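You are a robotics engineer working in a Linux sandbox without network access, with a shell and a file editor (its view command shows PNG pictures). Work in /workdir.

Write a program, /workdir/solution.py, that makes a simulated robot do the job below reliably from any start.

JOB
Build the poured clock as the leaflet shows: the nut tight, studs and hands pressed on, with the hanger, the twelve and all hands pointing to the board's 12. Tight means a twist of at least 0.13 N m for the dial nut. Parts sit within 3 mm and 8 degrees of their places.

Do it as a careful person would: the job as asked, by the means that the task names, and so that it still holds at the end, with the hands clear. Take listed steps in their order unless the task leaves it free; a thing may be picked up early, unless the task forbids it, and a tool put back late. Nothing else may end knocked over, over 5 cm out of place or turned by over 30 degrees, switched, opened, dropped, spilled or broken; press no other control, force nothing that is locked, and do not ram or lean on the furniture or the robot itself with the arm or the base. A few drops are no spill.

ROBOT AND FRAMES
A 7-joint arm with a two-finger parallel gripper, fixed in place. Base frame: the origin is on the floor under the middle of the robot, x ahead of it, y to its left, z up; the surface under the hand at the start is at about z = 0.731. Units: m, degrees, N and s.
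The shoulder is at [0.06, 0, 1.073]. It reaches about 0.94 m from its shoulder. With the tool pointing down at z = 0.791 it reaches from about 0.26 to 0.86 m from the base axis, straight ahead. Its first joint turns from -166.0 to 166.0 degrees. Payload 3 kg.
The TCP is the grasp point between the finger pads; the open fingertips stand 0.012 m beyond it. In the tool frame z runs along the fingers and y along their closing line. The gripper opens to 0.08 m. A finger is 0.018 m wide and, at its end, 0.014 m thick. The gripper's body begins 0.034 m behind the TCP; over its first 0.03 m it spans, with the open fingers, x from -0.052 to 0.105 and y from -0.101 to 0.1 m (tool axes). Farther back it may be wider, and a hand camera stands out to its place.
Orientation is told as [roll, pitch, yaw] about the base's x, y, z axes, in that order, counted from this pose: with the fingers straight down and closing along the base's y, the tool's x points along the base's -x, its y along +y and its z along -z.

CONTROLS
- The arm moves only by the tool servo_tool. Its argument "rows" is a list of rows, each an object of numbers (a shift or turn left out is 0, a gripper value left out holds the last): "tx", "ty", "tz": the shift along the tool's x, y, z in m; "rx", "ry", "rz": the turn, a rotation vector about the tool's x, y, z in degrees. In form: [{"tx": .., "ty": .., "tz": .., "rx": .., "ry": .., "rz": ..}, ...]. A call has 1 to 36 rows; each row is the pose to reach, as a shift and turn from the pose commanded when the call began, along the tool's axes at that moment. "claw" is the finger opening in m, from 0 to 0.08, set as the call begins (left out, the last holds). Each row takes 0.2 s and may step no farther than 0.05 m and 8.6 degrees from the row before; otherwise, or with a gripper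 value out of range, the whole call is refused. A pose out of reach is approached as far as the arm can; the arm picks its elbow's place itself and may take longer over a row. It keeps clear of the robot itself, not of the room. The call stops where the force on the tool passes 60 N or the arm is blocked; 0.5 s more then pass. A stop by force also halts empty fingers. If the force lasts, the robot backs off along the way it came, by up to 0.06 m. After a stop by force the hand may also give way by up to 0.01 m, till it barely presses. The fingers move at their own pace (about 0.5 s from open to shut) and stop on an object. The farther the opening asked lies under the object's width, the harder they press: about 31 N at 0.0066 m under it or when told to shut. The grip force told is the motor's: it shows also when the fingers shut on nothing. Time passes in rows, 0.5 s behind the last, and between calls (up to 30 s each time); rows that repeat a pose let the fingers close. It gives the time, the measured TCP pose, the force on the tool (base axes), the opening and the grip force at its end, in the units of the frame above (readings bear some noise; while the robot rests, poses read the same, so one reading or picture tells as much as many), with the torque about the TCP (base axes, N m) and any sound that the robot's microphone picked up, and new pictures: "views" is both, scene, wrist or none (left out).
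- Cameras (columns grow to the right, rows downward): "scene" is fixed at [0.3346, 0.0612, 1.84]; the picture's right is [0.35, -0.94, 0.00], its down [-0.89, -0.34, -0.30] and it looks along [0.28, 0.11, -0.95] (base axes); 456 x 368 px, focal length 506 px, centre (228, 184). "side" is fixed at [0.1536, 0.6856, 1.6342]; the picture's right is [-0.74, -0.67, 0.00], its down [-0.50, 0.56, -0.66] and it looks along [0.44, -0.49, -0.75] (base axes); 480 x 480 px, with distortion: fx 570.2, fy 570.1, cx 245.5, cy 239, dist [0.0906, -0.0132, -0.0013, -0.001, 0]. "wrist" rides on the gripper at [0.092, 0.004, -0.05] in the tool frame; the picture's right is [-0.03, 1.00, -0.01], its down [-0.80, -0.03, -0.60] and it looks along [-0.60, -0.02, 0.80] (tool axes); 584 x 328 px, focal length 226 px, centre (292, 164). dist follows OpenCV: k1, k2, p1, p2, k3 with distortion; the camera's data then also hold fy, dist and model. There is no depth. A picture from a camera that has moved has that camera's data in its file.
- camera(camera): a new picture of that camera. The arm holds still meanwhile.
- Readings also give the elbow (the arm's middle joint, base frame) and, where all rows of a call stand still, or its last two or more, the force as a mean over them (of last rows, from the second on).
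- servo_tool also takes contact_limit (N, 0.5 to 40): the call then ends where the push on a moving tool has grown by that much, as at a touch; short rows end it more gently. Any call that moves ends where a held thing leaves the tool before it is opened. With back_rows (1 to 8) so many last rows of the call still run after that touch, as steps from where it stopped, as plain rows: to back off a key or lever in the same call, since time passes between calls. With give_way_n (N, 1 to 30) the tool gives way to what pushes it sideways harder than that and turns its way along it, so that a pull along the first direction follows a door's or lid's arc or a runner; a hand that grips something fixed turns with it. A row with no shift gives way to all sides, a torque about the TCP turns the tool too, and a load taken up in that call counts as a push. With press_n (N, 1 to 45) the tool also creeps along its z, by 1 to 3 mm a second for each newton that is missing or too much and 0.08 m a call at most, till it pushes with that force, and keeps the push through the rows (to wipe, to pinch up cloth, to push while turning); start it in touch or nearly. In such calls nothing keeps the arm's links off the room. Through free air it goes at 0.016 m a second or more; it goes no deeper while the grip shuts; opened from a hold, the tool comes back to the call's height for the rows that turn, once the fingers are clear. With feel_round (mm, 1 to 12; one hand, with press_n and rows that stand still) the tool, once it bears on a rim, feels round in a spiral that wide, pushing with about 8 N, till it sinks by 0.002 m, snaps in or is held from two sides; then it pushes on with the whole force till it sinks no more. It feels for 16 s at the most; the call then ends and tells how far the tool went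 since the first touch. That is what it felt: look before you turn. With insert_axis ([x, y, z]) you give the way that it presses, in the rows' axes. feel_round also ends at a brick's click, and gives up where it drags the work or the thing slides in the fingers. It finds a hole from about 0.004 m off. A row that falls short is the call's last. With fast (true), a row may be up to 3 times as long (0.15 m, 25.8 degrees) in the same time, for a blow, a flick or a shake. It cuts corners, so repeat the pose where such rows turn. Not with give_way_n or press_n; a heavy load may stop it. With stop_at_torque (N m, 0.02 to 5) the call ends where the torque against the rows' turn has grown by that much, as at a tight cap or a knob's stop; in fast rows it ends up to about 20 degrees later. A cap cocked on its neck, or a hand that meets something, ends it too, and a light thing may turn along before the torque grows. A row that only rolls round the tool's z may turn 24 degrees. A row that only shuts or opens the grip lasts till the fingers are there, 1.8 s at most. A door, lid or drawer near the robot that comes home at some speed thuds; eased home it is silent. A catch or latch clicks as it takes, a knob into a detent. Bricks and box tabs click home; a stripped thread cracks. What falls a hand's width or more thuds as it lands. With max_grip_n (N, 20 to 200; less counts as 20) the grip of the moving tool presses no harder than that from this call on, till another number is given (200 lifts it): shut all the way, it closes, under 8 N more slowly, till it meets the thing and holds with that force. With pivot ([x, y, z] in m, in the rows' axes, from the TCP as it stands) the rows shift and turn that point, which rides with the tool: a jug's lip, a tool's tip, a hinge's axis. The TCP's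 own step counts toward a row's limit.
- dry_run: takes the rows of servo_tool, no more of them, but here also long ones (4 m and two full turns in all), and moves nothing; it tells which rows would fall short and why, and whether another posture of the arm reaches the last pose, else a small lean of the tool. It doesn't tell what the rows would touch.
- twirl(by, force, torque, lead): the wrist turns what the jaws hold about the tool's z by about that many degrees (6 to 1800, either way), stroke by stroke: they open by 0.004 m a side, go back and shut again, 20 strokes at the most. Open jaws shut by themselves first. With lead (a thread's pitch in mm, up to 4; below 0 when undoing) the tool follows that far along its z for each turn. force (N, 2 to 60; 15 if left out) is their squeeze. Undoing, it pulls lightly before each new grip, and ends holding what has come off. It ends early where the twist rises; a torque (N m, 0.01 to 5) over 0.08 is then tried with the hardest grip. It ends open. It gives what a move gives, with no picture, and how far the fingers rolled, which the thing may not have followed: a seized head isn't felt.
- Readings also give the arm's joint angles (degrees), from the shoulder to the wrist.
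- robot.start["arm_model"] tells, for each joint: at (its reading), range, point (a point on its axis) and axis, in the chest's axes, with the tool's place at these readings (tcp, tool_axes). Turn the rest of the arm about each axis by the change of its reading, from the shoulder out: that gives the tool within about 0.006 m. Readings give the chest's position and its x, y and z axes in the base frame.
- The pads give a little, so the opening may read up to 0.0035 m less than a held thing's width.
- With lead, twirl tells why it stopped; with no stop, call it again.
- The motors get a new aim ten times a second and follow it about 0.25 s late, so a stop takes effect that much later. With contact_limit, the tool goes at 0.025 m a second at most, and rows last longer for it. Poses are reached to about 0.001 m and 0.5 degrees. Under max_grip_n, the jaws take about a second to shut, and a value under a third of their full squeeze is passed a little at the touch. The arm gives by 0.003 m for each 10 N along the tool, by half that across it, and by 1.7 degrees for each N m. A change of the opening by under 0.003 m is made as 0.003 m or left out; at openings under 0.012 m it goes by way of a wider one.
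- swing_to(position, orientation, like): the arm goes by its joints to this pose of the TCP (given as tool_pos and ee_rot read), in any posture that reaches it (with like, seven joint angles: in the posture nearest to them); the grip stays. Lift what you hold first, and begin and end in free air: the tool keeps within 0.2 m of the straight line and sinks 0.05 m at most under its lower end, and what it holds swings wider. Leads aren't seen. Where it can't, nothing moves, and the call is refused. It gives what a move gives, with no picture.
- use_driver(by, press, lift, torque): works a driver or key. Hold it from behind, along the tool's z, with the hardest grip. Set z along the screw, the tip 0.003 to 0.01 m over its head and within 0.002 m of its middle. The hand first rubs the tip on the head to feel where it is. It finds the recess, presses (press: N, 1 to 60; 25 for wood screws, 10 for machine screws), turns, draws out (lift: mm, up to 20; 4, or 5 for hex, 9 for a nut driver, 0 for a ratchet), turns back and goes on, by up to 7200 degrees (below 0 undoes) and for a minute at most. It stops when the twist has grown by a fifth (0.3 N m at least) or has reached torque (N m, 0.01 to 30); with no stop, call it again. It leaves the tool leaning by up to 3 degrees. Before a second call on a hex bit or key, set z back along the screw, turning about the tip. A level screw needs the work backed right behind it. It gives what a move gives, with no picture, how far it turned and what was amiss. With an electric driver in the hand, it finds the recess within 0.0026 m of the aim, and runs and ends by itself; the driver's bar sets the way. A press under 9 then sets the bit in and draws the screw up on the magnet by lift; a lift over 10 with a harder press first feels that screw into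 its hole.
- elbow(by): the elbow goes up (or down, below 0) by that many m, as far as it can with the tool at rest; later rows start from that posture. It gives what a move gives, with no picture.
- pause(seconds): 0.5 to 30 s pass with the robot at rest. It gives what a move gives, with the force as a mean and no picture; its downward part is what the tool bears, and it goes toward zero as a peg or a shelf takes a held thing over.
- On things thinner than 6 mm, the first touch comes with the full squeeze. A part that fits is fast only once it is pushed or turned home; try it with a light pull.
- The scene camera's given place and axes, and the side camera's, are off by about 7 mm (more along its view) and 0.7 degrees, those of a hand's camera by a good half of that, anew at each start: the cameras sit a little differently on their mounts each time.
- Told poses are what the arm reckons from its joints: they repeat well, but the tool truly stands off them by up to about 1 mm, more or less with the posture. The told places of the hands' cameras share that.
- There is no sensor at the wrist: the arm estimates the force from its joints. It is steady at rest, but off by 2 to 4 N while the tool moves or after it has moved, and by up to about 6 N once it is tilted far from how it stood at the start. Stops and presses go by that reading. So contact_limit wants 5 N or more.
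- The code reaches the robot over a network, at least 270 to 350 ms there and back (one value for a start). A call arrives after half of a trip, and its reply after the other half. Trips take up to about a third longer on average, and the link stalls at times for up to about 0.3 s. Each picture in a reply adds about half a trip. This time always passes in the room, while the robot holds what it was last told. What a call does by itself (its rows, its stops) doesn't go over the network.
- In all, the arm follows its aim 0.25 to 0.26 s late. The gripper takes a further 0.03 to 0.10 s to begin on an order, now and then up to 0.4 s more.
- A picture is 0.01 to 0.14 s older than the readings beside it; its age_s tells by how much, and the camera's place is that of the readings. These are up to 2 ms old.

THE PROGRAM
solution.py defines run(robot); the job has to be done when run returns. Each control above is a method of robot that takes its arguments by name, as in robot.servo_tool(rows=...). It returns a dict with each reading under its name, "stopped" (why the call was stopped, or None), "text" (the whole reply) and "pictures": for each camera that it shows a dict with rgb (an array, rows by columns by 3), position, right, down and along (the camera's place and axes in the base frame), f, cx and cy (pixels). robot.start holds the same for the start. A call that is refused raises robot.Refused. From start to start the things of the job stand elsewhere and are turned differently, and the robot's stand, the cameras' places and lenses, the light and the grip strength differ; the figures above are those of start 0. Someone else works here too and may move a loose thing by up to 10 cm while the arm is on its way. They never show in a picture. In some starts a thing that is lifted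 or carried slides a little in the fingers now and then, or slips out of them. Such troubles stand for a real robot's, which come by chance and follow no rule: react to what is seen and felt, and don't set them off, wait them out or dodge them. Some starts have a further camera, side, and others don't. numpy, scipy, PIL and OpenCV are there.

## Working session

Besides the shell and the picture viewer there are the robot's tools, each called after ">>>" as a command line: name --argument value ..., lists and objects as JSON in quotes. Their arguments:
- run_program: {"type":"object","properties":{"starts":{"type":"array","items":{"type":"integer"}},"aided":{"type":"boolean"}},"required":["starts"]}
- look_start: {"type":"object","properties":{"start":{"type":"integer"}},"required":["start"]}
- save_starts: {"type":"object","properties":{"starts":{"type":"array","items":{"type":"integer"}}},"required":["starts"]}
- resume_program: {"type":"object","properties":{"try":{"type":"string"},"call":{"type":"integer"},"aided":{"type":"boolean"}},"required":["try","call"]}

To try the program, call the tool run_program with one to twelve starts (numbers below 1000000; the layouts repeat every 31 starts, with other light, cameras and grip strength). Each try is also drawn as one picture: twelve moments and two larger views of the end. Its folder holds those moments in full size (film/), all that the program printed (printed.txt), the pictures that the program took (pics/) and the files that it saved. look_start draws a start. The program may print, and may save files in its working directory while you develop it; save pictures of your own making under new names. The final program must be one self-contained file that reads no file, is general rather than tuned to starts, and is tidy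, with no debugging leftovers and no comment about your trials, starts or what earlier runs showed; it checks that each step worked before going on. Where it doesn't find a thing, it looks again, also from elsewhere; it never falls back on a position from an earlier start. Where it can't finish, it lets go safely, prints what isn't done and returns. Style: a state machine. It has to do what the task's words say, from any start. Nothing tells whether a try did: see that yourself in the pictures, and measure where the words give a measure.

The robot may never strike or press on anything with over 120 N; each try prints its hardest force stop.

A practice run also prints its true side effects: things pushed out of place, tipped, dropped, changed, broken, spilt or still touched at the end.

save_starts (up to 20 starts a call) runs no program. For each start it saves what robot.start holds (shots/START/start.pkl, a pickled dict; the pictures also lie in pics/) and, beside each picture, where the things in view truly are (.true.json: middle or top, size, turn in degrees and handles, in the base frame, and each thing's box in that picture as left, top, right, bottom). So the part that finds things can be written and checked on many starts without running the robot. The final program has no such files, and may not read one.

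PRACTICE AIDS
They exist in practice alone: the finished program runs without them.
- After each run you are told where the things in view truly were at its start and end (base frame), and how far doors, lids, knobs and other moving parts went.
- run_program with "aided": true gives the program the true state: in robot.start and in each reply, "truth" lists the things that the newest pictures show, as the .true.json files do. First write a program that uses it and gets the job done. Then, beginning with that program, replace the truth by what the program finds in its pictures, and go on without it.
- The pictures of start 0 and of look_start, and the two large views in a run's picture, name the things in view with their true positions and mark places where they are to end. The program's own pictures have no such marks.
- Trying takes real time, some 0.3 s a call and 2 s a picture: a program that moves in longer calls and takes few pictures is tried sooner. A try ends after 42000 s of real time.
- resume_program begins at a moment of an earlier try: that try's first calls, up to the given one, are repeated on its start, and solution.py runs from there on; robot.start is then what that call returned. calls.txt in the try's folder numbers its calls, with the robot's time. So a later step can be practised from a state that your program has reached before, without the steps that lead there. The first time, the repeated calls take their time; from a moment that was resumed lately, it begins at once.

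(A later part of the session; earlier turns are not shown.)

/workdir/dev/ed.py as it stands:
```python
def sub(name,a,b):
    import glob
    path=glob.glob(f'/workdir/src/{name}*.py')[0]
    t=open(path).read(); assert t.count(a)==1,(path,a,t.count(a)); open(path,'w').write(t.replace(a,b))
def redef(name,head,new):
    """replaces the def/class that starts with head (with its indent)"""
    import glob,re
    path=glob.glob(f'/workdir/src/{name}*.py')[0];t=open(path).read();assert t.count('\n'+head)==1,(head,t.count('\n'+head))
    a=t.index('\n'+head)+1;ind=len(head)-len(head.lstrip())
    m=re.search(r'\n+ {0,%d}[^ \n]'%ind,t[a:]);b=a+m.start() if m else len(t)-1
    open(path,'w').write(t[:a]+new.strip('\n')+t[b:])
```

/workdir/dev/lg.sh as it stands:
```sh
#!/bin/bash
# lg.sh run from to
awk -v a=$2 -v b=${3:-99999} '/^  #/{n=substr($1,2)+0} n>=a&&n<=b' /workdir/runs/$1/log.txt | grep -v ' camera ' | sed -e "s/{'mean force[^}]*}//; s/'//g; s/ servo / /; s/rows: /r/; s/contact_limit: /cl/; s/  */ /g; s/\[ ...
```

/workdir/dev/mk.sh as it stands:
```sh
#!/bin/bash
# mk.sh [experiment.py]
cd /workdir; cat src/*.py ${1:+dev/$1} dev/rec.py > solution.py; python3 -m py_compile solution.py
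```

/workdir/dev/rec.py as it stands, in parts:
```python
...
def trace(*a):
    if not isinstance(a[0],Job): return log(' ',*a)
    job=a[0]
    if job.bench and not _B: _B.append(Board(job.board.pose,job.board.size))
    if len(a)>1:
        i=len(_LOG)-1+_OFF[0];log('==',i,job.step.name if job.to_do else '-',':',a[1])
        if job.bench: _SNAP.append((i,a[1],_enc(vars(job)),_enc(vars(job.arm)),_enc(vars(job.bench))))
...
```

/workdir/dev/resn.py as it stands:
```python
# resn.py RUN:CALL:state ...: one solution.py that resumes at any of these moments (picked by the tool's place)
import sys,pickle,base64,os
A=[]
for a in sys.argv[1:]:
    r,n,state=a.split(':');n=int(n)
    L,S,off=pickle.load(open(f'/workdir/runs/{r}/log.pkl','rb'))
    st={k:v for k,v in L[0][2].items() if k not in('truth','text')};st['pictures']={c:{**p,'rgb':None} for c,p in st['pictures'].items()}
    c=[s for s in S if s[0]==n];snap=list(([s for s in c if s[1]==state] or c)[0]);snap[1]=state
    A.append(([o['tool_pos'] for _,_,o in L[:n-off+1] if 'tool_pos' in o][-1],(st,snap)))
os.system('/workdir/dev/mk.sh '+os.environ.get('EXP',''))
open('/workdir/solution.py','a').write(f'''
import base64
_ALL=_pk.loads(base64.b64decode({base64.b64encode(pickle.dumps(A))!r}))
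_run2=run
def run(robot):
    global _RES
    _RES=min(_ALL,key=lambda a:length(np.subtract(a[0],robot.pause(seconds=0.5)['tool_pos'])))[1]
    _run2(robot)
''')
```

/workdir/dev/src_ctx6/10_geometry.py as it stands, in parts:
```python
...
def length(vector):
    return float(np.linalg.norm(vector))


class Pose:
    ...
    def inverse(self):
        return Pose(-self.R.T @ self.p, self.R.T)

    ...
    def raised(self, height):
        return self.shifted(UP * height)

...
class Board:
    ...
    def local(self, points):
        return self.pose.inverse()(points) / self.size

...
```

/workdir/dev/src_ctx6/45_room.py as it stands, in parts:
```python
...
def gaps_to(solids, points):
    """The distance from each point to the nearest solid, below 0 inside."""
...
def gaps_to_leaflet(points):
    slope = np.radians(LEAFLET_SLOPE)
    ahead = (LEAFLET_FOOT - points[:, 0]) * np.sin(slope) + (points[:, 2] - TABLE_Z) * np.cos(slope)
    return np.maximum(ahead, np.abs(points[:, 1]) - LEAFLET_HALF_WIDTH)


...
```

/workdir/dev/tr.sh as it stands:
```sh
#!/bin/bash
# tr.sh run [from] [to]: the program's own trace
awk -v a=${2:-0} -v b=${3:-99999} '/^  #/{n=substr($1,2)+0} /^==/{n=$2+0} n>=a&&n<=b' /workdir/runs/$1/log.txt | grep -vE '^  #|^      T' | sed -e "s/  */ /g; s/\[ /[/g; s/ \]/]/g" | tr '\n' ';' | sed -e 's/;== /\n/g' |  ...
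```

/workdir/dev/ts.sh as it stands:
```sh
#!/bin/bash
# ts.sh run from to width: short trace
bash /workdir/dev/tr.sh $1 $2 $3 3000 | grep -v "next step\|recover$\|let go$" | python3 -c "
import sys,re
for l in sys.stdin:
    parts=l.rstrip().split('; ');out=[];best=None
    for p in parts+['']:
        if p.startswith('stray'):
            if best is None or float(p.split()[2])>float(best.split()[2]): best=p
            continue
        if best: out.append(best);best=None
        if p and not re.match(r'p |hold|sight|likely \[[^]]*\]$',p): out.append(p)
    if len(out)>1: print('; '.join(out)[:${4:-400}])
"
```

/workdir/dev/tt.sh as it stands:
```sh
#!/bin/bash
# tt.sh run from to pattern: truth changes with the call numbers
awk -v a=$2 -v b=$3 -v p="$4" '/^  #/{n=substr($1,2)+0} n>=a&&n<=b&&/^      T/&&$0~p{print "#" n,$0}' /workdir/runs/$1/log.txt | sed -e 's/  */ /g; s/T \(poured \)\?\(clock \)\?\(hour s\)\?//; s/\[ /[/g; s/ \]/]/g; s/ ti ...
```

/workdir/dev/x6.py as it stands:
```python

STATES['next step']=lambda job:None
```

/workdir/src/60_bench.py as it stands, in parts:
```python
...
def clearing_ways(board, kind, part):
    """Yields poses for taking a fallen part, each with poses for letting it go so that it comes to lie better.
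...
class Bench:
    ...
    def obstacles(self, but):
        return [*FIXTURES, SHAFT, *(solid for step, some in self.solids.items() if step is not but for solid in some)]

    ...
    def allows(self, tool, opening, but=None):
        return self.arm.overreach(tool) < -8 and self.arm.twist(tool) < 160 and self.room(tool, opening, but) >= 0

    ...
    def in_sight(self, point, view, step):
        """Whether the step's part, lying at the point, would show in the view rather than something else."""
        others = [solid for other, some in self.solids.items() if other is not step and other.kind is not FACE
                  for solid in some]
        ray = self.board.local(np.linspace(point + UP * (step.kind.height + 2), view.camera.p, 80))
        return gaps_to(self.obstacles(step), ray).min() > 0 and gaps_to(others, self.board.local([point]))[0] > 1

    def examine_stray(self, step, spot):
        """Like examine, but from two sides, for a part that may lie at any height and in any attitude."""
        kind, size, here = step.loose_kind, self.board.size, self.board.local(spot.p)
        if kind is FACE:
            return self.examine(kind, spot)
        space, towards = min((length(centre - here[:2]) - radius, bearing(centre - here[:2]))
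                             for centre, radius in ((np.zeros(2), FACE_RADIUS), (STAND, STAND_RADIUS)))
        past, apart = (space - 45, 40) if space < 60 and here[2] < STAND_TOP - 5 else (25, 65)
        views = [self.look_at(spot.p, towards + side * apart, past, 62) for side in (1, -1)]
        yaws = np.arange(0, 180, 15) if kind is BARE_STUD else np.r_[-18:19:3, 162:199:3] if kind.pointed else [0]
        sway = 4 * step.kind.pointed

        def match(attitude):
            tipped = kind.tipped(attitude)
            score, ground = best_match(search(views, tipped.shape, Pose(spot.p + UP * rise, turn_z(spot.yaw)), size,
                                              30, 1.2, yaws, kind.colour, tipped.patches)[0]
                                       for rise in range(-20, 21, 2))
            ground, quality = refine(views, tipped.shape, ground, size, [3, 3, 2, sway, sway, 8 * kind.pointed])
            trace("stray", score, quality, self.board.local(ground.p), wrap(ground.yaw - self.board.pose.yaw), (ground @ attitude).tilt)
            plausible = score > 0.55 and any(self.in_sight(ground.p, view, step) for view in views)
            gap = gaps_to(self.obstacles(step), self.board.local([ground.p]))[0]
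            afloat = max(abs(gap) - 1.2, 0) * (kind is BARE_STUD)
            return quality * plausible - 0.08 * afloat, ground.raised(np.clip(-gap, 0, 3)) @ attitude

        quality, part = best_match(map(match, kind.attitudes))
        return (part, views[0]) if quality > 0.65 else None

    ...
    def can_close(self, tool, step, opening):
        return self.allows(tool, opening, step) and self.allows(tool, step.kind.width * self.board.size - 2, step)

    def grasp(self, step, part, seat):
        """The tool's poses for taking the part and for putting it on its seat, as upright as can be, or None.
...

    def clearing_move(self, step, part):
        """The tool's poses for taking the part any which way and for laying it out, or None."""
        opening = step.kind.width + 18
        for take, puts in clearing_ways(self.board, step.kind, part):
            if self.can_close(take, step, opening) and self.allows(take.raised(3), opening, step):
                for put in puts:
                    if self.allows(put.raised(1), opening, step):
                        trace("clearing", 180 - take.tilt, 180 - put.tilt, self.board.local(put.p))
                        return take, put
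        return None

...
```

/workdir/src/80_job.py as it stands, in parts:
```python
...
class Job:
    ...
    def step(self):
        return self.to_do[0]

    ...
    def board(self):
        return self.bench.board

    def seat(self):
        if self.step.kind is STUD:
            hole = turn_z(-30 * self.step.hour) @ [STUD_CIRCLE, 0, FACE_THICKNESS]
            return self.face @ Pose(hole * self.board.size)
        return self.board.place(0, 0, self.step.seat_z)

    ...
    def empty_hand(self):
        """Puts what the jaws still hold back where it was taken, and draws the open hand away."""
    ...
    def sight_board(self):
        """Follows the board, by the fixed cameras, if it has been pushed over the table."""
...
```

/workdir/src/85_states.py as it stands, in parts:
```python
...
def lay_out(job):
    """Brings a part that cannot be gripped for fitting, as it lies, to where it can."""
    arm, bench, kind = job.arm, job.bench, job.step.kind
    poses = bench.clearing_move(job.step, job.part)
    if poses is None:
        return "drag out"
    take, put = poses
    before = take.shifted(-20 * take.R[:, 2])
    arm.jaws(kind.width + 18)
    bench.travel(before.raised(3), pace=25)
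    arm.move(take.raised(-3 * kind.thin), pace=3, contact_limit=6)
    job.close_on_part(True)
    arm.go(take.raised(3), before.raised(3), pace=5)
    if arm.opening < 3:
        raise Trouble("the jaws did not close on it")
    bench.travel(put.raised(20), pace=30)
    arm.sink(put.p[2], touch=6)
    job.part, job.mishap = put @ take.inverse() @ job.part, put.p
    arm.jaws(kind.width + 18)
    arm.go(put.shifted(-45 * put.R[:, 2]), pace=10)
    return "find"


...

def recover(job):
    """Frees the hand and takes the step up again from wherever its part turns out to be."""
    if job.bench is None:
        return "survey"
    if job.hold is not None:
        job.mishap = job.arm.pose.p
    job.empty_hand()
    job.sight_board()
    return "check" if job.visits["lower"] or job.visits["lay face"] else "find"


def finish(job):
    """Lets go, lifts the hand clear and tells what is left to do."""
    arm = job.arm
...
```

```bash
cd /workdir/dev; bash tt.sh 055_start69 525 700 minute; bash ts.sh 055_start69 539 674 3000 | cut -c1-1500; echo; bash lg.sh 055_start70 700 722 170; echo; bash lg.sh 055_start73 590 608 170 | grep -v stray; cat x9.py
```

```text
#529 minute hand [38.4 279.5 17.4] yaw 1;#531 minute hand [38.5 280.6 44.3] yaw 1;#532 minute hand [28.1 0.9 128.1] yaw 1;#533 minute hand [28.1 0.9 94.8] yaw 1 tilt 6;
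539 minute hand : find; stray 0.0 0.29 [38.7 286.5 -1.3] 167.69 166.87; likely [0. 0. 76.] 0.71@96,1 0.61@90,-74 0.61@88,14 0.60@62,0; stray 0.67 0.58 [74.7 1.5 83.4] -178.94 173.2; likely [-0. 70. 0.] 0.66@-62,-47 0.62@-61,-38 0.55@87,-18 0.55@-90,-42 0.55@-59,-28 0.49@-87,-28 0.48@-56,-18 0.48@-83,-18; stray 0.47 0.4 [-93.9 -24.5 -12.6] 89.64 89.37
670 minute hand : drag out; TROUBLE drag out it cannot be reached where it lies

 #701 1428s {r21, claw: 0.06} [-75.1 115.1 104.6] [-0.1 0. -116.4] F [1.3, -0.3, 1.1] o 59.8 0.1 
 #702 1430s {r2, claw: 0.06} [-75. 115.8 64.9] [-0.2 0. -116.3] F [0.3, 1.6, 2.1] o 59.8 0.0 
 stray 1.09 0.96 [-62.1 142.9 0.4] -6.04 0.19
 stray 1.02 0.96 [-62.1 142.9 0.5] -6.09 0.38
 stray 1.0 0.97 [-62.1 142.9 0.4] -6.0 0.06
 stray 0.89 0.96 [-62.1 142.9 0.5] -6.16 0.58
 stray 0.83 0.98 [-62.1 142.9 0.4] -5.96 0.22
 stray 0.89 0.73 [-61.6 142.8 -2.8] -5.97 179.65
 stray 0.8 0.68 [-61.4 142.7 5.3] -5.97 168.27
 stray 0.85 0.72 [-62.7 142.8 -2.9] -5.96 179.54
 stray 0.88 0.48 [-53.1 140.2 -17.4] -6.69 90.8
 stray 0.75 0.49 [-56.9 134.8 -24.3] -5.76 89.62
== 703 hour hand : grip
== 703 hour hand : lay out
 clearing 32.0 32.0 [-168.7 -134.4 16.8]
 #704 1460s {r1, claw: 0.0334} [-75. 116. 64.9] [-0.2 0. -116.3] F [0.5, 1.6, 2.2] o 33.0 0.0 
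 #705 1466s {r21} [-74.8 127.3 144.2] [-3.2 -12.5 -5.8] F [-0.3, 1.7, 1.6] o 33.0 0.0 
 #706 1471s {r21} [-74.8 142.9 145.3] [-11.5 27.4 135.6] F [0.4, 2.2, 1.1] o 33.0 0.1 
 #707 1474s {r9} [-74.6 144.3 38.3] [0.1 32. -201.2] F [-1.6, 1.2, 2.2] o 33.0 0.0 
 #708 1476s {r8, cl6} [-64.3 141.3 17.2] [0.1 31.9 -201.2] F [-0.9, 1.6, 3.0] o 33.0 0.1 
 #709 1478s {r1, claw: 0.0143} [-64.3 141.1 17.2] [0.1 32. -201.2] F [-0.9, 1.6, 2.9] o 14.6 3.3 
 T hour hand [-49.1 139.1 3.8] yaw -6 tilt 0 z [0.6 6.9]
 #710 1479s {r1, claw: 0.0} [-64.3 141.1 17.2] [0.1 32. -201.2] F [-1.0, 1.6, 2.9] o 13.6 41.4 
 #711 1481s {r5} [-74.8 144.5 38.5] [0.1 31.9 -201.1] F [1.5, 2.0, 0.5] o 13.6 41.4 
 T hour hand [-59.8 142.9 24.8] yaw -6 tilt 0 z [21.6 27.9]
 #712 1486s {r21} [-108.8 42.4 145.2] [-22.2 -17.9 53.5] F [-0.5, 2.5, 0.6] o 13.9 41.6 
 T hour hand [-99.2 37.5 127.9] yaw -123 tilt 55 z [101.6 154.1]
 #713 1492s {r21} [-154.6 -92.4 144.8] [25.5 16.1 -89.4] F [-0.2, 2.8, 1.0] o 13.9 41.4 
 T hour hand [-149.5 -83.4 127.9] yaw 98 tilt 29 z [111. 143.6]
 #714 1494s {r12} [-166.1 -126.5 144.5] [7.8 30.4 -127.7] F [-0.2, 3.6, 1.7] o 0.0 33.1 stopped in row 6: the held thing left the tool; the commanded pose is now the meas
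 T hour hand [-154.9 -126.3 3.8] yaw 71 tilt 0 z [0.6 6.9]
 TROUBLE lay out a move was stopped in row 6: the held thing left the tool; the commanded pose is now the measured one
== 714 hour hand : recover
 #715 1495s {r1, claw: 0.0234} [-166.1 -126.5 144.5] [7.9 30.4 -127.6] F [-0.2, 3.6, 1.7] o 23.1 0.1 
 #716 1497s {r4} [-181.7 -138.1 175.6] [7.9 30.4 -127.6] F [0.8, 3.0, 0.3] o 23.1 0.2 
 #717 1498s {r1} [-181.3 -138. 187.7] [7.9 30.4 -127.6] F [0.3, 1.7, -0.7] o 23.1 0.1 
 board now 0.78 [-0.2 0. 0. ] -0.03
== 719 hour hand : find
 #720 1505s {r21, claw: 0.06} [-37.4 139.4 145.2] [-0.2 -0.2 -1.3] F [0.8, 1.0, 0.7] o 59.8 0.0 
 #721 1506s {r3, claw: 0.06} [-37. 139.3 65.7] [-0.1 0. -1.5] F [-0.5, 1.5, 1.1] o 59.8 0.1 

 #591 1246s {r21, claw: 0.06} [-146.5 -143.8 144.7] [0. -0.1 -19.9] F [0.4, -1.0, -0.1] o 60.4 0.0 
 #592 1248s {r4, claw: 0.06} [-144.9 -146.2 68.4] [0. -0.2 -26.4] F [-0.2, -0.1, 1.3] o 60.4 0.1 
== 593 minute hand : grip
== 593 minute hand : lay out
 clearing 20.0 83.0 [-159.7 117.3 67.4]
 #594 1280s {r1, claw: 0.0316} [-145.2 -146.2 69. ] [0. -0.2 -26.4] F [0.2, -0.1, 1.7] o 31.2 0.1 
 #595 1285s {r21} [-157.3 -140.7 144.8] [11.2 -7.8 89.6] F [0.1, 0.2, 0.8] o 31.2 0.1 
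 #596 1289s {r14} [-162.8 -138. 40. ] [0.2 -20. -214.9] F [-0.8, -0.3, 1.7] o 31.2 0.0 
 #597 1291s {r8, cl6} [-168.4 -134.4 17.8] [0.2 -20. -214.9] F [0.2, 0.4, 0.4] o 31.2 0.1 
 #598 1293s {r1, claw: 0.0131} [-168.3 -134.5 18. ] [0.2 -19.9 -214.9] F [0.0, 0.3, 0.4] o 13.2 13.1 
 T minute hand [-190. -117.9 0.3] yaw -36 tilt 168 z [-10.8 11.5]
 #599 1294s {r1, claw: 0.0} [-168.3 -134.5 18. ] [0.2 -19.9 -214.9] F [0.2, 0.4, 0.2] o 12.4 38.1 
 #600 1296s {r6} [-162.8 -138. 40.4] [0.2 -19.9 -214.9] F [-1.3, -1.1, 1.5] o 12.4 38.4 
 T minute hand [-183.7 -121.6 22.6] yaw -36 tilt 168 z [11.5 34.8]
 #601 1301s {r21} [-159.6 116. 145.3] [-2.1 82.9 88.1] F [-2.0, -0.6, -0.1] o 12.4 37.6 
 T minute hand [-158.8 93.3 122.1] yaw -83 tilt 67 z [78.5 165.7]
 #602 1303s {r3} [-159.6 115.3 87.6] [-0.6 83.2 89.4] F [-2.1, -1.2, 1.2] o 0.0 6.3 stopped in row 3: the held thing left the tool; the commanded pose is now the measured
 T minute hand [-155.4 123. 3.4] yaw -77 tilt 0 z [0.3 6.4]
 TROUBLE lay out a move was stopped in row 3: the held thing left the tool; the commanded pose is now the measured one
== 602 minute hand : recover
 #603 1304s {r1, claw: 0.0216} [-159.6 115.3 87.7] [-0.7 83.2 89.3] F [-2.1, -1.2, 1.5] o 22.0 0.0 
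 #604 1306s {r4} [-159.9 150.4 91.7] [-0.7 83.2 89.3] F [-0.2, 0.5, 1.9] o 22.0 0.1 
 #605 1308s {r3} [-160.3 150.4 185.9] [-0.2 83.1 89.8] F [-1.4, -0.7, -1.2] o 22.0 0.0 
 board now 0.8 [-0.5 0.4 0. ] -0.03
== 607 minute hand : find
 #608 1314s {r18, claw: 0.06} [-174.8 -109.6 71.2] [0.2 0. -256.7] F [-0.8, -1.1, 0.7] o 60.0 0.0 

# artificial drops, failed steps skipped
_carry=STATES['carry'];_rng=[]
def xcarry(job):
    if not _rng: _rng.append(np.random.default_rng(int(job.board.pose.p[0]*10)))
    rng=_rng[0];arm=job.arm;k=job.step.kind
    if job.visits['carry']>1 or rng.random()>(.45 if k is STUD else .8 if k.point else .3): return _carry(job)
    follow,n=arm.follow,[0]
    def cut(poses,**o):
        n[0]+=1
        if n[0]<2: return follow(poses,**o)
        del arm.follow
        fine=[]
        for p in poses: fine+=arm.between(fine[-1] if fine else arm.aim,p,9)
        ok=[i for i,p in enumerate(fine) if not (0 if job.face is None else 80)<length(job.board.local(p.p)[:2])<112]
        i=ok[int(rng.random()*len(ok))];follow(fine[:i+1][::-3][::-1] if length(turn_vector(poses[0].R.T@poses[-1].R))<10 else fine[:i+1])
        arm.jaws(job.step.kind.width+3);arm.jaws(0)
        raise Trouble('dropped on purpose')
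    arm.follow=cut
    try: return _carry(job)
    finally: vars(arm).pop('follow',None)
STATES['carry']=xcarry
_recover=STATES['recover']
def xrecover(job):
    s=_recover(job)
    if job.visits['recover']>2:
        trace('TROUBLE GIVEN UP');return 'next step' if job.step.kind is STUD or job.step.kind.point else None
    return s
STATES['recover']=xrecover
_print=print
def print(*a,**k):
    if k: _print(*a,**k)
```

```bash
cd /workdir/dev; cat > /tmp/e.py <<'E'
from ed import *
redef('60','    def clearing_move(','''
    def clearing_move(self, step, part, seat):
        """The tool's poses for taking the part any which way and for laying it out, or None."""
        opening = step.kind.width + 18
        for take, puts in clearing_ways(self.board, step.kind, part):
            if self.can_close(take, step, opening) and self.allows(take.raised(3), opening, step):
                puts = [put for put in puts if self.allows(put.raised(1), opening, step)]
                handy = (put for put in puts if self.grasp(step, put @ take.inverse() @ part, seat))
                if puts:
                    trace("clearing", 180 - take.tilt, 180 - puts[0].tilt, self.board.local(puts[0].p))
                    return take, next(handy, puts[0])
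        return None
''')
sub('85',"bench.clearing_move(job.step, job.part)","bench.clearing_move(job.step, job.part, job.seat())")
sub('60',"if quality > 0.65 else None","if quality > (0.76 if kind.point else 0.65) else None")
sub('60',"""        return gaps_to(self.obstacles(step), ray).min() > 0 and gaps_to(others, self.board.local([point]))[0] > 1
""","""        here = self.board.local([point])
        apart = gaps_to(others, here)[0] > 1 and gaps_to_leaflet(here * [1, 1, 0])[0] > 25
        return apart and gaps_to(self.obstacles(step), ray).min() > 0
""")
redef('85','def recover(','''
def recover(job):
    """Frees the hand and takes the step up again from wherever its part turns out to be."""
    if job.bench is None:
        return "survey"
    holding = job.hold is not None or "left the tool" in job.arm.stopped
    if holding:
        job.mishap = job.arm.pose.p
    job.empty_hand()
    job.sight_board()
    over_seat = holding and length((job.mishap - job.seat().p)[:2]) < 25
    return "check" if over_seat or job.visits["lower"] or job.visits["lay face"] else "find"
''')
E
PYTHONPATH=. python3 /tmp/e.py; EXP=x6.py python3 resn.py 055_start69:534:recover 055_start70:714:recover 055_start73:602:recover 055_start70:587:find
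```

```text
(no output)
```

>>> resume_program --try "055_start69" --call 534 --aided true

```text
start 69: the program ran to its end; ended at 1086 s after 26 calls; force stops 0; side effects: none; picture: runs/064_start69/film.png
truly, at the start (base frame, m): clock hanger middle [0.75, 0.094, 0.766], turned -82.0 degrees; rubber washer middle [0.65, 0.079, 0.764], turned -82.0 degrees; poured clock face middle [0.752, -0.316, 0.802], turned 85.0 degrees; brass washer middle [0.642, 0.135, 0.764], turned -96.0 degrees; dial nut middle [0.582, 0.069, 0.762], turned 89.0 degrees; hour stud middle [0.589, -0.249, 0.762], turned 18.0 degrees; hour stud middle [0.595, -0.293, 0.762], turned 162.0 degrees; hour stud middle [0.601, -0.336, 0.762], turned -83.0 degrees; hour stud middle [0.607, -0.379, 0.762], turned 108.0 degrees; hour hand middle [0.559, 0.181, 0.764], turned -78.0 degrees; minute hand middle [0.688, 0.197, 0.764], turned -82.0 degrees; second hand middle [0.616, 0.253, 0.765], turned -82.0 degrees; clock movement middle [0.689, -0.066, 0.819], turned -82.0 degrees; clock work board middle [0.671, -0.068, 0.773], turned -82.0 degrees
truly, at the end (base frame, m): poured clock face middle [0.689, -0.065, 0.816], turned -79.0 degrees; brass washer middle [0.69, -0.066, 0.819], turned -99.0 degrees; dial nut middle [0.69, -0.065, 0.823], turned -156.0 degrees; hour stud middle [0.754, -0.053, 0.821], turned 19.0 degrees; hour stud middle [0.702, -0.13, 0.821], turned 162.0 degrees; hour stud middle [0.677, 0.0, 0.821], turned 138.0 degrees; hour stud middle [0.624, -0.078, 0.821], turned 109.0 degrees; hour hand middle [0.702, -0.064, 0.831], turned -83.0 degrees; minute hand middle [0.715, -0.061, 0.837], turned -81.0 degrees; second hand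 middle [0.616, 0.253, 0.765], turned -82.0 degrees; clock movement middle [0.69, -0.065, 0.82], turned -81.0 degrees; clock work board middle [0.671, -0.068, 0.773], turned -82.0 degrees; clock leaflet middle [0.93, -0.023, 0.866], turned -82.0 degrees
```

>>> resume_program --try "055_start70" --call 587 --aided true

```text
start 70: the program ran to its end; ended at 1337 s after 86 calls; force stops 0; side effects: none; picture: runs/065_start70/film.png
truly, at the start (base frame, m): clock hanger middle [0.696, 0.453, 0.764], turned -49.0 degrees; rubber washer middle [0.618, 0.384, 0.763], turned -49.0 degrees; poured clock face middle [0.924, 0.104, 0.801], turned -50.0 degrees; brass washer middle [0.579, 0.428, 0.762], turned -28.0 degrees; dial nut middle [0.564, 0.336, 0.761], turned 141.0 degrees; hour stud middle [0.748, 0.069, 0.76], turned -98.0 degrees; hour stud middle [0.778, 0.036, 0.76], turned -83.0 degrees; hour stud middle [0.807, 0.002, 0.76], turned 117.0 degrees; hour stud middle [0.837, -0.032, 0.76], turned -126.0 degrees; hour hand middle [0.483, 0.412, 0.762], turned -60.0 degrees; minute hand middle [0.583, 0.503, 0.762], turned 121.0 degrees; second hand middle [0.491, 0.514, 0.764], turned -49.0 degrees
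truly, at the end (base frame, m): poured clock face middle [0.736, 0.281, 0.815], turned -43.0 degrees; brass washer middle [0.735, 0.281, 0.819], turned -38.0 degrees; dial nut middle [0.735, 0.281, 0.823], turned 130.0 degrees; hour stud middle [0.783, 0.33, 0.821], turned -99.0 degrees; hour stud middle [0.785, 0.235, 0.821], turned -82.0 degrees; hour stud middle [0.69, 0.232, 0.821], turned 104.0 degrees; hour stud middle [0.687, 0.328, 0.821], turned 170.0 degrees; hour hand middle [0.485, 0.409, 0.762], turned -60.0 degrees; minute hand middle [0.585, 0.5, 0.762], turned 121.0 degrees; second hand middle [0.493, 0.511, 0.764], turned -48.0 degrees; clock movement middle [0.735, 0.281, 0.819], turned -48.0 degrees; clock work board middle [0.721, 0.269, 0.772], turned -48.0 degrees; clock leaflet middle [0.913, 0.442, 0.864], turned -49.0 degrees
```

>>> resume_program --try "055_start73" --call 602 --aided true

```text
start 73: the program ran to its end; ended at 1476 s after 59 calls; force stops 0; side effects: none; picture: runs/066_start73/film.png
truly, at the start (base frame, m): clock hanger middle [0.15, 0.771, 0.76], turned -3.0 degrees; rubber washer middle [0.144, 0.664, 0.758], turned -3.0 degrees; poured clock face middle [0.568, 0.683, 0.798], turned 166.0 degrees; brass washer middle [0.085, 0.668, 0.758], turned 161.0 degrees; dial nut middle [0.14, 0.592, 0.756], turned -178.0 degrees; hour stud middle [0.471, 0.531, 0.756], turned -83.0 degrees; hour stud middle [0.517, 0.528, 0.756], turned -123.0 degrees; hour stud middle [0.563, 0.526, 0.756], turned 26.0 degrees; hour stud middle [0.609, 0.523, 0.756], turned 88.0 degrees; hour hand middle [0.022, 0.589, 0.758], turned -10.0 degrees; minute hand middle [0.026, 0.724, 0.758], turned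 -176.0 degrees; second hand middle [-0.043, 0.666, 0.76], turned -3.0 degrees; clock movement middle [0.302, 0.674, 0.817], turned -3.0 degrees; clock work board middle [0.301, 0.655, 0.768], turned -3.0 degrees
truly, at the end (base frame, m): poured clock face middle [0.304, 0.674, 0.813], turned -3.0 degrees; brass washer middle [0.304, 0.674, 0.817], turned 45.0 degrees; dial nut middle [0.304, 0.674, 0.821], turned 131.0 degrees; hour stud middle [0.308, 0.744, 0.819], turned -82.0 degrees; hour stud middle [0.374, 0.671, 0.819], turned -122.0 degrees; hour stud middle [0.301, 0.605, 0.819], turned 27.0 degrees; hour stud middle [0.235, 0.678, 0.819], turned 94.0 degrees; hour hand middle [0.305, 0.688, 0.829], turned -3.0 degrees; minute hand middle [0.305, 0.702, 0.836], turned -3.0 degrees; second hand middle [-0.042, 0.665, 0.76], turned -3.0 degrees; clock movement middle [0.304, 0.674, 0.817], turned -3.0 degrees; clock work board middle [0.302, 0.654, 0.768], turned -3.0 degrees; clock leaflet middle [0.337, 0.929, 0.858], turned -3.0 degrees
```

```bash
cd /workdir/dev; for r in 064_start69 065_start70 066_start73; do echo $r; bash ts.sh $r 0 9999 260; done
```

```text
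064_start69
== 534 minute hand : recover; board now 0.75 [-0.1 0.2 0.] -0.01
539 minute hand : check; check 0.92 0.8 [-1.8 1.2 -0.7] -2.16
552 minute hand : check; check 0.91 0.78 [-1.8 1.4 -1.] -1.79
065_start70
== 587 stud at 9 : find; examine 0.19 0.26 [-142.8 -319.4 11.9] 180.0; stray 0.18 0.35 [-138.7 -322.7 19.1] -83.16 90.0; likely [-0. -70. 0.] 0.90@-53,-120 0.52@-58,-111; stray 0.78 0.84 [-53. -119. 0.9] 152.47 90.0
601 stud at 9 : lay out; clearing 32.0 32.0 [-165.4 -134.6 16.8]; grasp -3.5 1.5 -80 0 173 94
612 stud at 9 : find; stray 0.7 0.94 [-164. -133.8 1.1] 171.51 90.0
618 stud at 9 : lay out; clearing 0.0 0.0 [-167. -133. 13.7]; grasp -2 1.5 -70 0 -113 94
628 stud at 9 : find; stray 0.78 0.87 [-164.1 -135.1 1.1] -102.27 90.0
633 stud at 9 : grip; grasp -2 1.5 -70 0 -102 94; before grip 0.83 [0.2 -0. -0.2]
642 stud at 9 : carry; in hand 1.0 -0.47 -0.0
649 stud at 9 : lower; lowered [0.3 1. 1.8] 1.78 [0.5 2.1 2.7]
665 stud at 9 : check; check 1.08 0.91 [-0.2 0.1 -0.2] 5.22
066_start73
== 602 minute hand : recover; board now 0.8 [-0.5 0.5 0.] -0.04
607 minute hand : find; stray 0.08 0.23 [-153.5 -163. 27.6] -54.87 175.5; likely [-170 90 0] 1.01@-163,150 0.65@-168,163 0.60@-145,73 0.57@-150,91 0.56@-153,103 0.56@-160,137 0.53@-171,175 0.47@-147,82; stray 1.05 0.97 [-162.8 151.1 -0.1] -76.34 0.15
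619 minute hand : grip; grasp 0 1.5 0 0 -76 0; before grip 0.95 [0. 0.1 -0.1]
628 minute hand : carry; in hand 0.81 1.31 0.75
634 minute hand : lower; lowered [-0.3 -0.5 3.4] 3.38 [-3. 0. 0.] ; felt [-0.1 0.4 1.1] ; lowered [-0.1 0.3 1.] 0.98 [-3.5 -1.3 10.4]
653 minute hand : check; check 1.02 0.92 [-0.4 -0.3 0.] 0.46
```

```bash
cd /workdir; cat src/10_geometry.py; sed -n '112,$p' src/20_kit.py
```

```text
"""Builds the poured clock on its work board, in the order of the leaflet.

A state machine (see STATES at the end) finds the board, calibrates the hand camera and
then takes each part through find, grip, carry, fit and check. Lengths are in mm and
angles in degrees. The kit's measures are those of its drawing; the size of the kit on
the table is measured and applied as one factor.
"""
from collections import Counter
from contextlib import suppress
from dataclasses import dataclass, replace
from itertools import product

import cv2
import numpy as np
from scipy.spatial.transform import Rotation

UP = np.array([0.0, 0.0, 1.0])
FINGERS_DOWN = np.diag([-1.0, 1.0, -1.0])


class Trouble(Exception):
    """A step cannot be completed."""


# ---------------------------------------------------------------- geometry

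def turn(vector):
    return Rotation.from_rotvec(vector, degrees=True).as_matrix()


def turn_z(angle):
    c, s = np.cos(np.radians(angle)), np.sin(np.radians(angle))
    return np.array([[c, -s, 0.0], [s, c, 0.0], [0.0, 0.0, 1.0]])


def turn_vector(matrix):
    return Rotation.from_matrix(matrix).as_rotvec(degrees=True)


def wrap(angle):
    return (angle + 180.0) % 360.0 - 180.0


def bearing(vector):
    return float(np.degrees(np.arctan2(vector[1], vector[0])))


def length(vector):
    return float(np.linalg.norm(vector))


class Pose:
    """A rigid placement: axes R and origin p."""

    def __init__(self, p=(0, 0, 0), R=None):
        self.p = np.array(p, float)
        self.R = np.eye(3) if R is None else R

    def __matmul__(self, other):
        return Pose(self(other.p), self.R @ other.R)

    def __call__(self, points):
        return np.asarray(points, float) @ self.R.T + self.p

    def inverse(self):
        return Pose(-self.R.T @ self.p, self.R.T)

    def shifted(self, shift):
        return Pose(self.p + shift, self.R)

    def raised(self, height):
        return self.shifted(UP * height)

    def nudged(self, change):
        """Shifted by change[:3] and turned by change[3:6], along its own axes."""
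        return self @ Pose(change[:3], turn(change[3:6]))

    @property
    def yaw(self):
        return bearing(self.R[:, 0])

    @property
    def tilt(self):
        return float(np.degrees(np.arccos(np.clip(self.R[2, 2], -1, 1))))


def tool_axes(heading, lean=0.0):
    """Fingers down, the camera looking along heading; lean swings the fingers that way."""
    return turn_z(heading) @ turn([0, -lean, 0]) @ FINGERS_DOWN


class Board:
    """The work board: origin under the shaft, x towards its 12, drawing measures times size."""

    def __init__(self, pose, size):
        self.pose, self.size = pose, size

    def at(self, x, y, z):
        return self.pose(np.array([x, y, z]) * self.size)

    def place(self, x, y, z, yaw=0.0):
        return Pose(self.at(x, y, z), self.pose.R @ turn_z(yaw))

    def local(self, points):
        return self.pose.inverse()(points) / self.size

    def tool(self, x, y, z, heading=0.0, lean=0.0):
        return Pose(self.at(x, y, z), tool_axes(self.pose.yaw + heading, lean))


# Outlines are arrays of samples: a point and the edge's direction there.

def line(a, b, count):
    a, b = np.array(a, float), np.array(b, float)
    along = (np.arange(count)[:, None] + 0.7) / (count + 0.4)
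    return np.c_[a + (b - a) * along, np.tile((b - a) / length(b - a), (count, 1))]


def chain(corners, z, spacing):
    return np.vstack([line([*a, z], [*b, z], max(2, round(length(np.subtract(a, b)) / spacing)))
                      for a, b in zip(corners, corners[1:])])


def rectangle(x0, x1, y0, y1, z, spacing):
    return chain([(x0, y0), (x1, y0), (x1, y1), (x0, y1), (x0, y0)], z, spacing)


def arc(centre, radius, count, middle=0.0, span=360.0):
    angle = np.radians(middle + span * ((np.arange(count) + 0.5) / count - 0.5))
    c, s, zero = np.cos(angle), np.sin(angle), np.zeros(count)
    return np.c_[np.array(centre) + radius * np.c_[c, s, zero], -s, c, zero]


def flanks(centre, radius, z0, z1, eye, count):
    """The two sides of an upright cylinder as seen from eye."""
    to_eye = eye[:2] - centre
    spread = np.degrees(np.arccos(min(1.0, radius / max(length(to_eye), 1e-6))))
    feet = [centre + radius * turn_z(bearing(to_eye) + side * spread)[:2, 0] for side in (1, -1)]
    return np.vstack([line([*foot, z0], [*foot, z1], count) for foot in feet])


def placed(outline, pose, size=1.0):
    return np.c_[pose(outline[:, :3] * size), outline[:, 3:] @ pose.R.T]


def seen_from(view, shape, pose, size):
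    """The edges of shape, standing at pose, that the view's camera sees."""
    return placed(shape(pose.inverse()(view.camera.p) / size), pose, size)

@dataclass(eq=False)
class Kind:
    """A kind of part. Its frame has the origin under its hole, x the way it points."""
    shape: object
    colour: str
    patches: list       # points of its top that show its colour
    discs: list         # (x, radius) of discs that cover it
    rests: list         # (x, y) of the board's rests for it
    rest_z: float
    height: float
    width: float        # between the jaws
    grips: list         # (x, z) at which the fingertips can take it, the surest first
    pointed: bool = False
    attitudes: tuple = (Pose(),)  # the ways in which it may come to lie when it is dropped
    likeness: float = 0.5         # the score that tells it from its empty seat
    point: float = 0.0            # for a hand, the x of its point

    @property
    def thin(self):
        return self.height < 3

    def tipped(self, attitude):
        """How it looks when it lies in the attitude."""
        return replace(self, shape=lambda eye: placed(self.shape(attitude.inverse()(eye)), attitude),
                       patches=attitude(self.patches))


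def pitched(angle, x=0.0, z=0.0):
    return Pose([x, 0, z], turn([0, angle, 0]))


def round_patches(radius, z):
    return list(arc([0, 0, z], radius, 10)[:, :3])


def hand_kind(hub, hub_top, half_width, tip, bore, colour, rests):
    on_its_back = [pitched(dip, z=hub_top) @ Pose(R=turn([180, 0, 0])) for dip in (4, 13, -6)]
    on_edge = [pitched(4, z=hub) @ Pose(R=turn([roll, 0, 0])) for roll in (90, -90)]
    return Kind(hand_shape(hub, hub_top, half_width, tip, bore), colour,
                [(x, 0, 2.7) for x in (-15, -12, *np.linspace(14, tip - 8, 8))],
                [(0, hub), *[(x, half_width + 1) for x in np.arange(-14, tip, 7)]],
                rests, 14.1, hub_top, 2 * hub, [(0, 1.5)], True,
                (*map(pitched, (0, 8, -8, 16, -16)), *on_its_back, *on_edge), point=tip)


PEGS = [(-20, 160), (-20, 220), (-95, 160)]
HAND_RESTS = [(-112, 280), (18, 280), (-52, 350)]
HANGER = Kind(hanger_shape, "steel", [(x, y, 1.5) for x in (-8, 8, 17, 26) for y in (-8, 8)],
              [(0, 15), (19, 15), (38, 15)], [(72, 160)], 26.3, 1.5, 24,
              [(10, -2), (3, -2), (20, -2), (-4, -2), (14, 0.4)], True, (pitched(-20, z=4), pitched(0)))
RUBBER = Kind(ring_shape(12, 4.5, 2.4), "black", round_patches(8.5, 2.4), [(0, 12)],
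              PEGS, 16, 2.4, 24, [(0, -2), (0, 0.4)], likeness=0.46)
FACE = Kind(face_shape, "teal", round_patches(80, 6) + round_patches(22, 6), [(0, FACE_RADIUS)],
            [tuple(STAND)], STAND_TOP, FACE_THICKNESS, FACE_THICKNESS, [], True)
BRASS = Kind(ring_shape(10, 4.5, 1.6), "brass", round_patches(7.5, 1.6), [(0, 10)],
             PEGS[1:] + PEGS[:1], 16, 1.6, 20, [(0, -2), (0, 0.4)])
NUT = Kind(ring_shape(9, 4.5, 6.4), "brass", round_patches(7, 6.4), [(0, 9)],
           PEGS[::-1], 12, 6.4, 18, [(0, 0.5)], likeness=0.68)
STUD = Kind(stud_shape, "brass", round_patches(3, 10.8), [(0, 6)],
            [(-135, -179.5 - 47 * i) for i in range(4)], 12, 10.8, 12, [(0, 2.5)], likeness=0.6)
BARE_STUD = replace(STUD, shape=bare_stud_shape, pointed=True,
                    patches=[(0, 0, 5), (0, 3, 2), (0, -3, 2), (0, 3, 8), (0, -3, 8), (0, 0, -2.5), (0, 0, -4)],
                    attitudes=(pitched(180, z=10.8), pitched(0, z=5),
                               *[Pose(R=turn_z(yaw)) @ fallen for fallen in (pitched(-90, 5, 6), pitched(-46, 3.7, 4.3))
                                 for yaw in (0, 180)]))
HOUR = hand_kind(7.7, 6.2, 5, 46, 4.1, "white", HAND_RESTS)
MINUTE = hand_kind(6.8, 6.2, 4, 74, 3.3, "white", HAND_RESTS[1:] + HAND_RESTS[:1])
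SECOND = hand_kind(5.5, 8.2, 2, 77.5, 0, "red", HAND_RESTS[::-1])


@dataclass(eq=False)
class Step:
    """A step of the leaflet."""
    name: str
    kind: Kind
    seat_z: float       # the part's underside when it is home
    fixing: str         # the state that follows once the part has been lowered
    hour: int = 0       # for a stud, its place on the face

    @property
    def loose_kind(self):
        return BARE_STUD if self.kind is STUD else self.kind

    @property
    def rests(self):
        first = self.hour // 3 % 4
        return self.kind.rests[first:] + self.kind.rests[:first]


LEAFLET = [Step("hanger", HANGER, MOVEMENT_TOP, "let go"),
           Step("rubber washer", RUBBER, 68.0, "let go"),
           Step("face", FACE, POST_TOP, "let go"),
           Step("brass washer", BRASS, FACE_TOP, "let go"),
           Step("dial nut", NUT, 77.6, "run nut down"),
           *[Step(f"stud at {hour}", STUD, FACE_TOP, "press stud", hour) for hour in (12, 6, 3, 9)],
           Step("hour hand", HOUR, 86.0, "press hand"),
           Step("minute hand", MINUTE, 92.8, "press hand"),
           Step("second hand", SECOND, 100.0, "press hand")]
```

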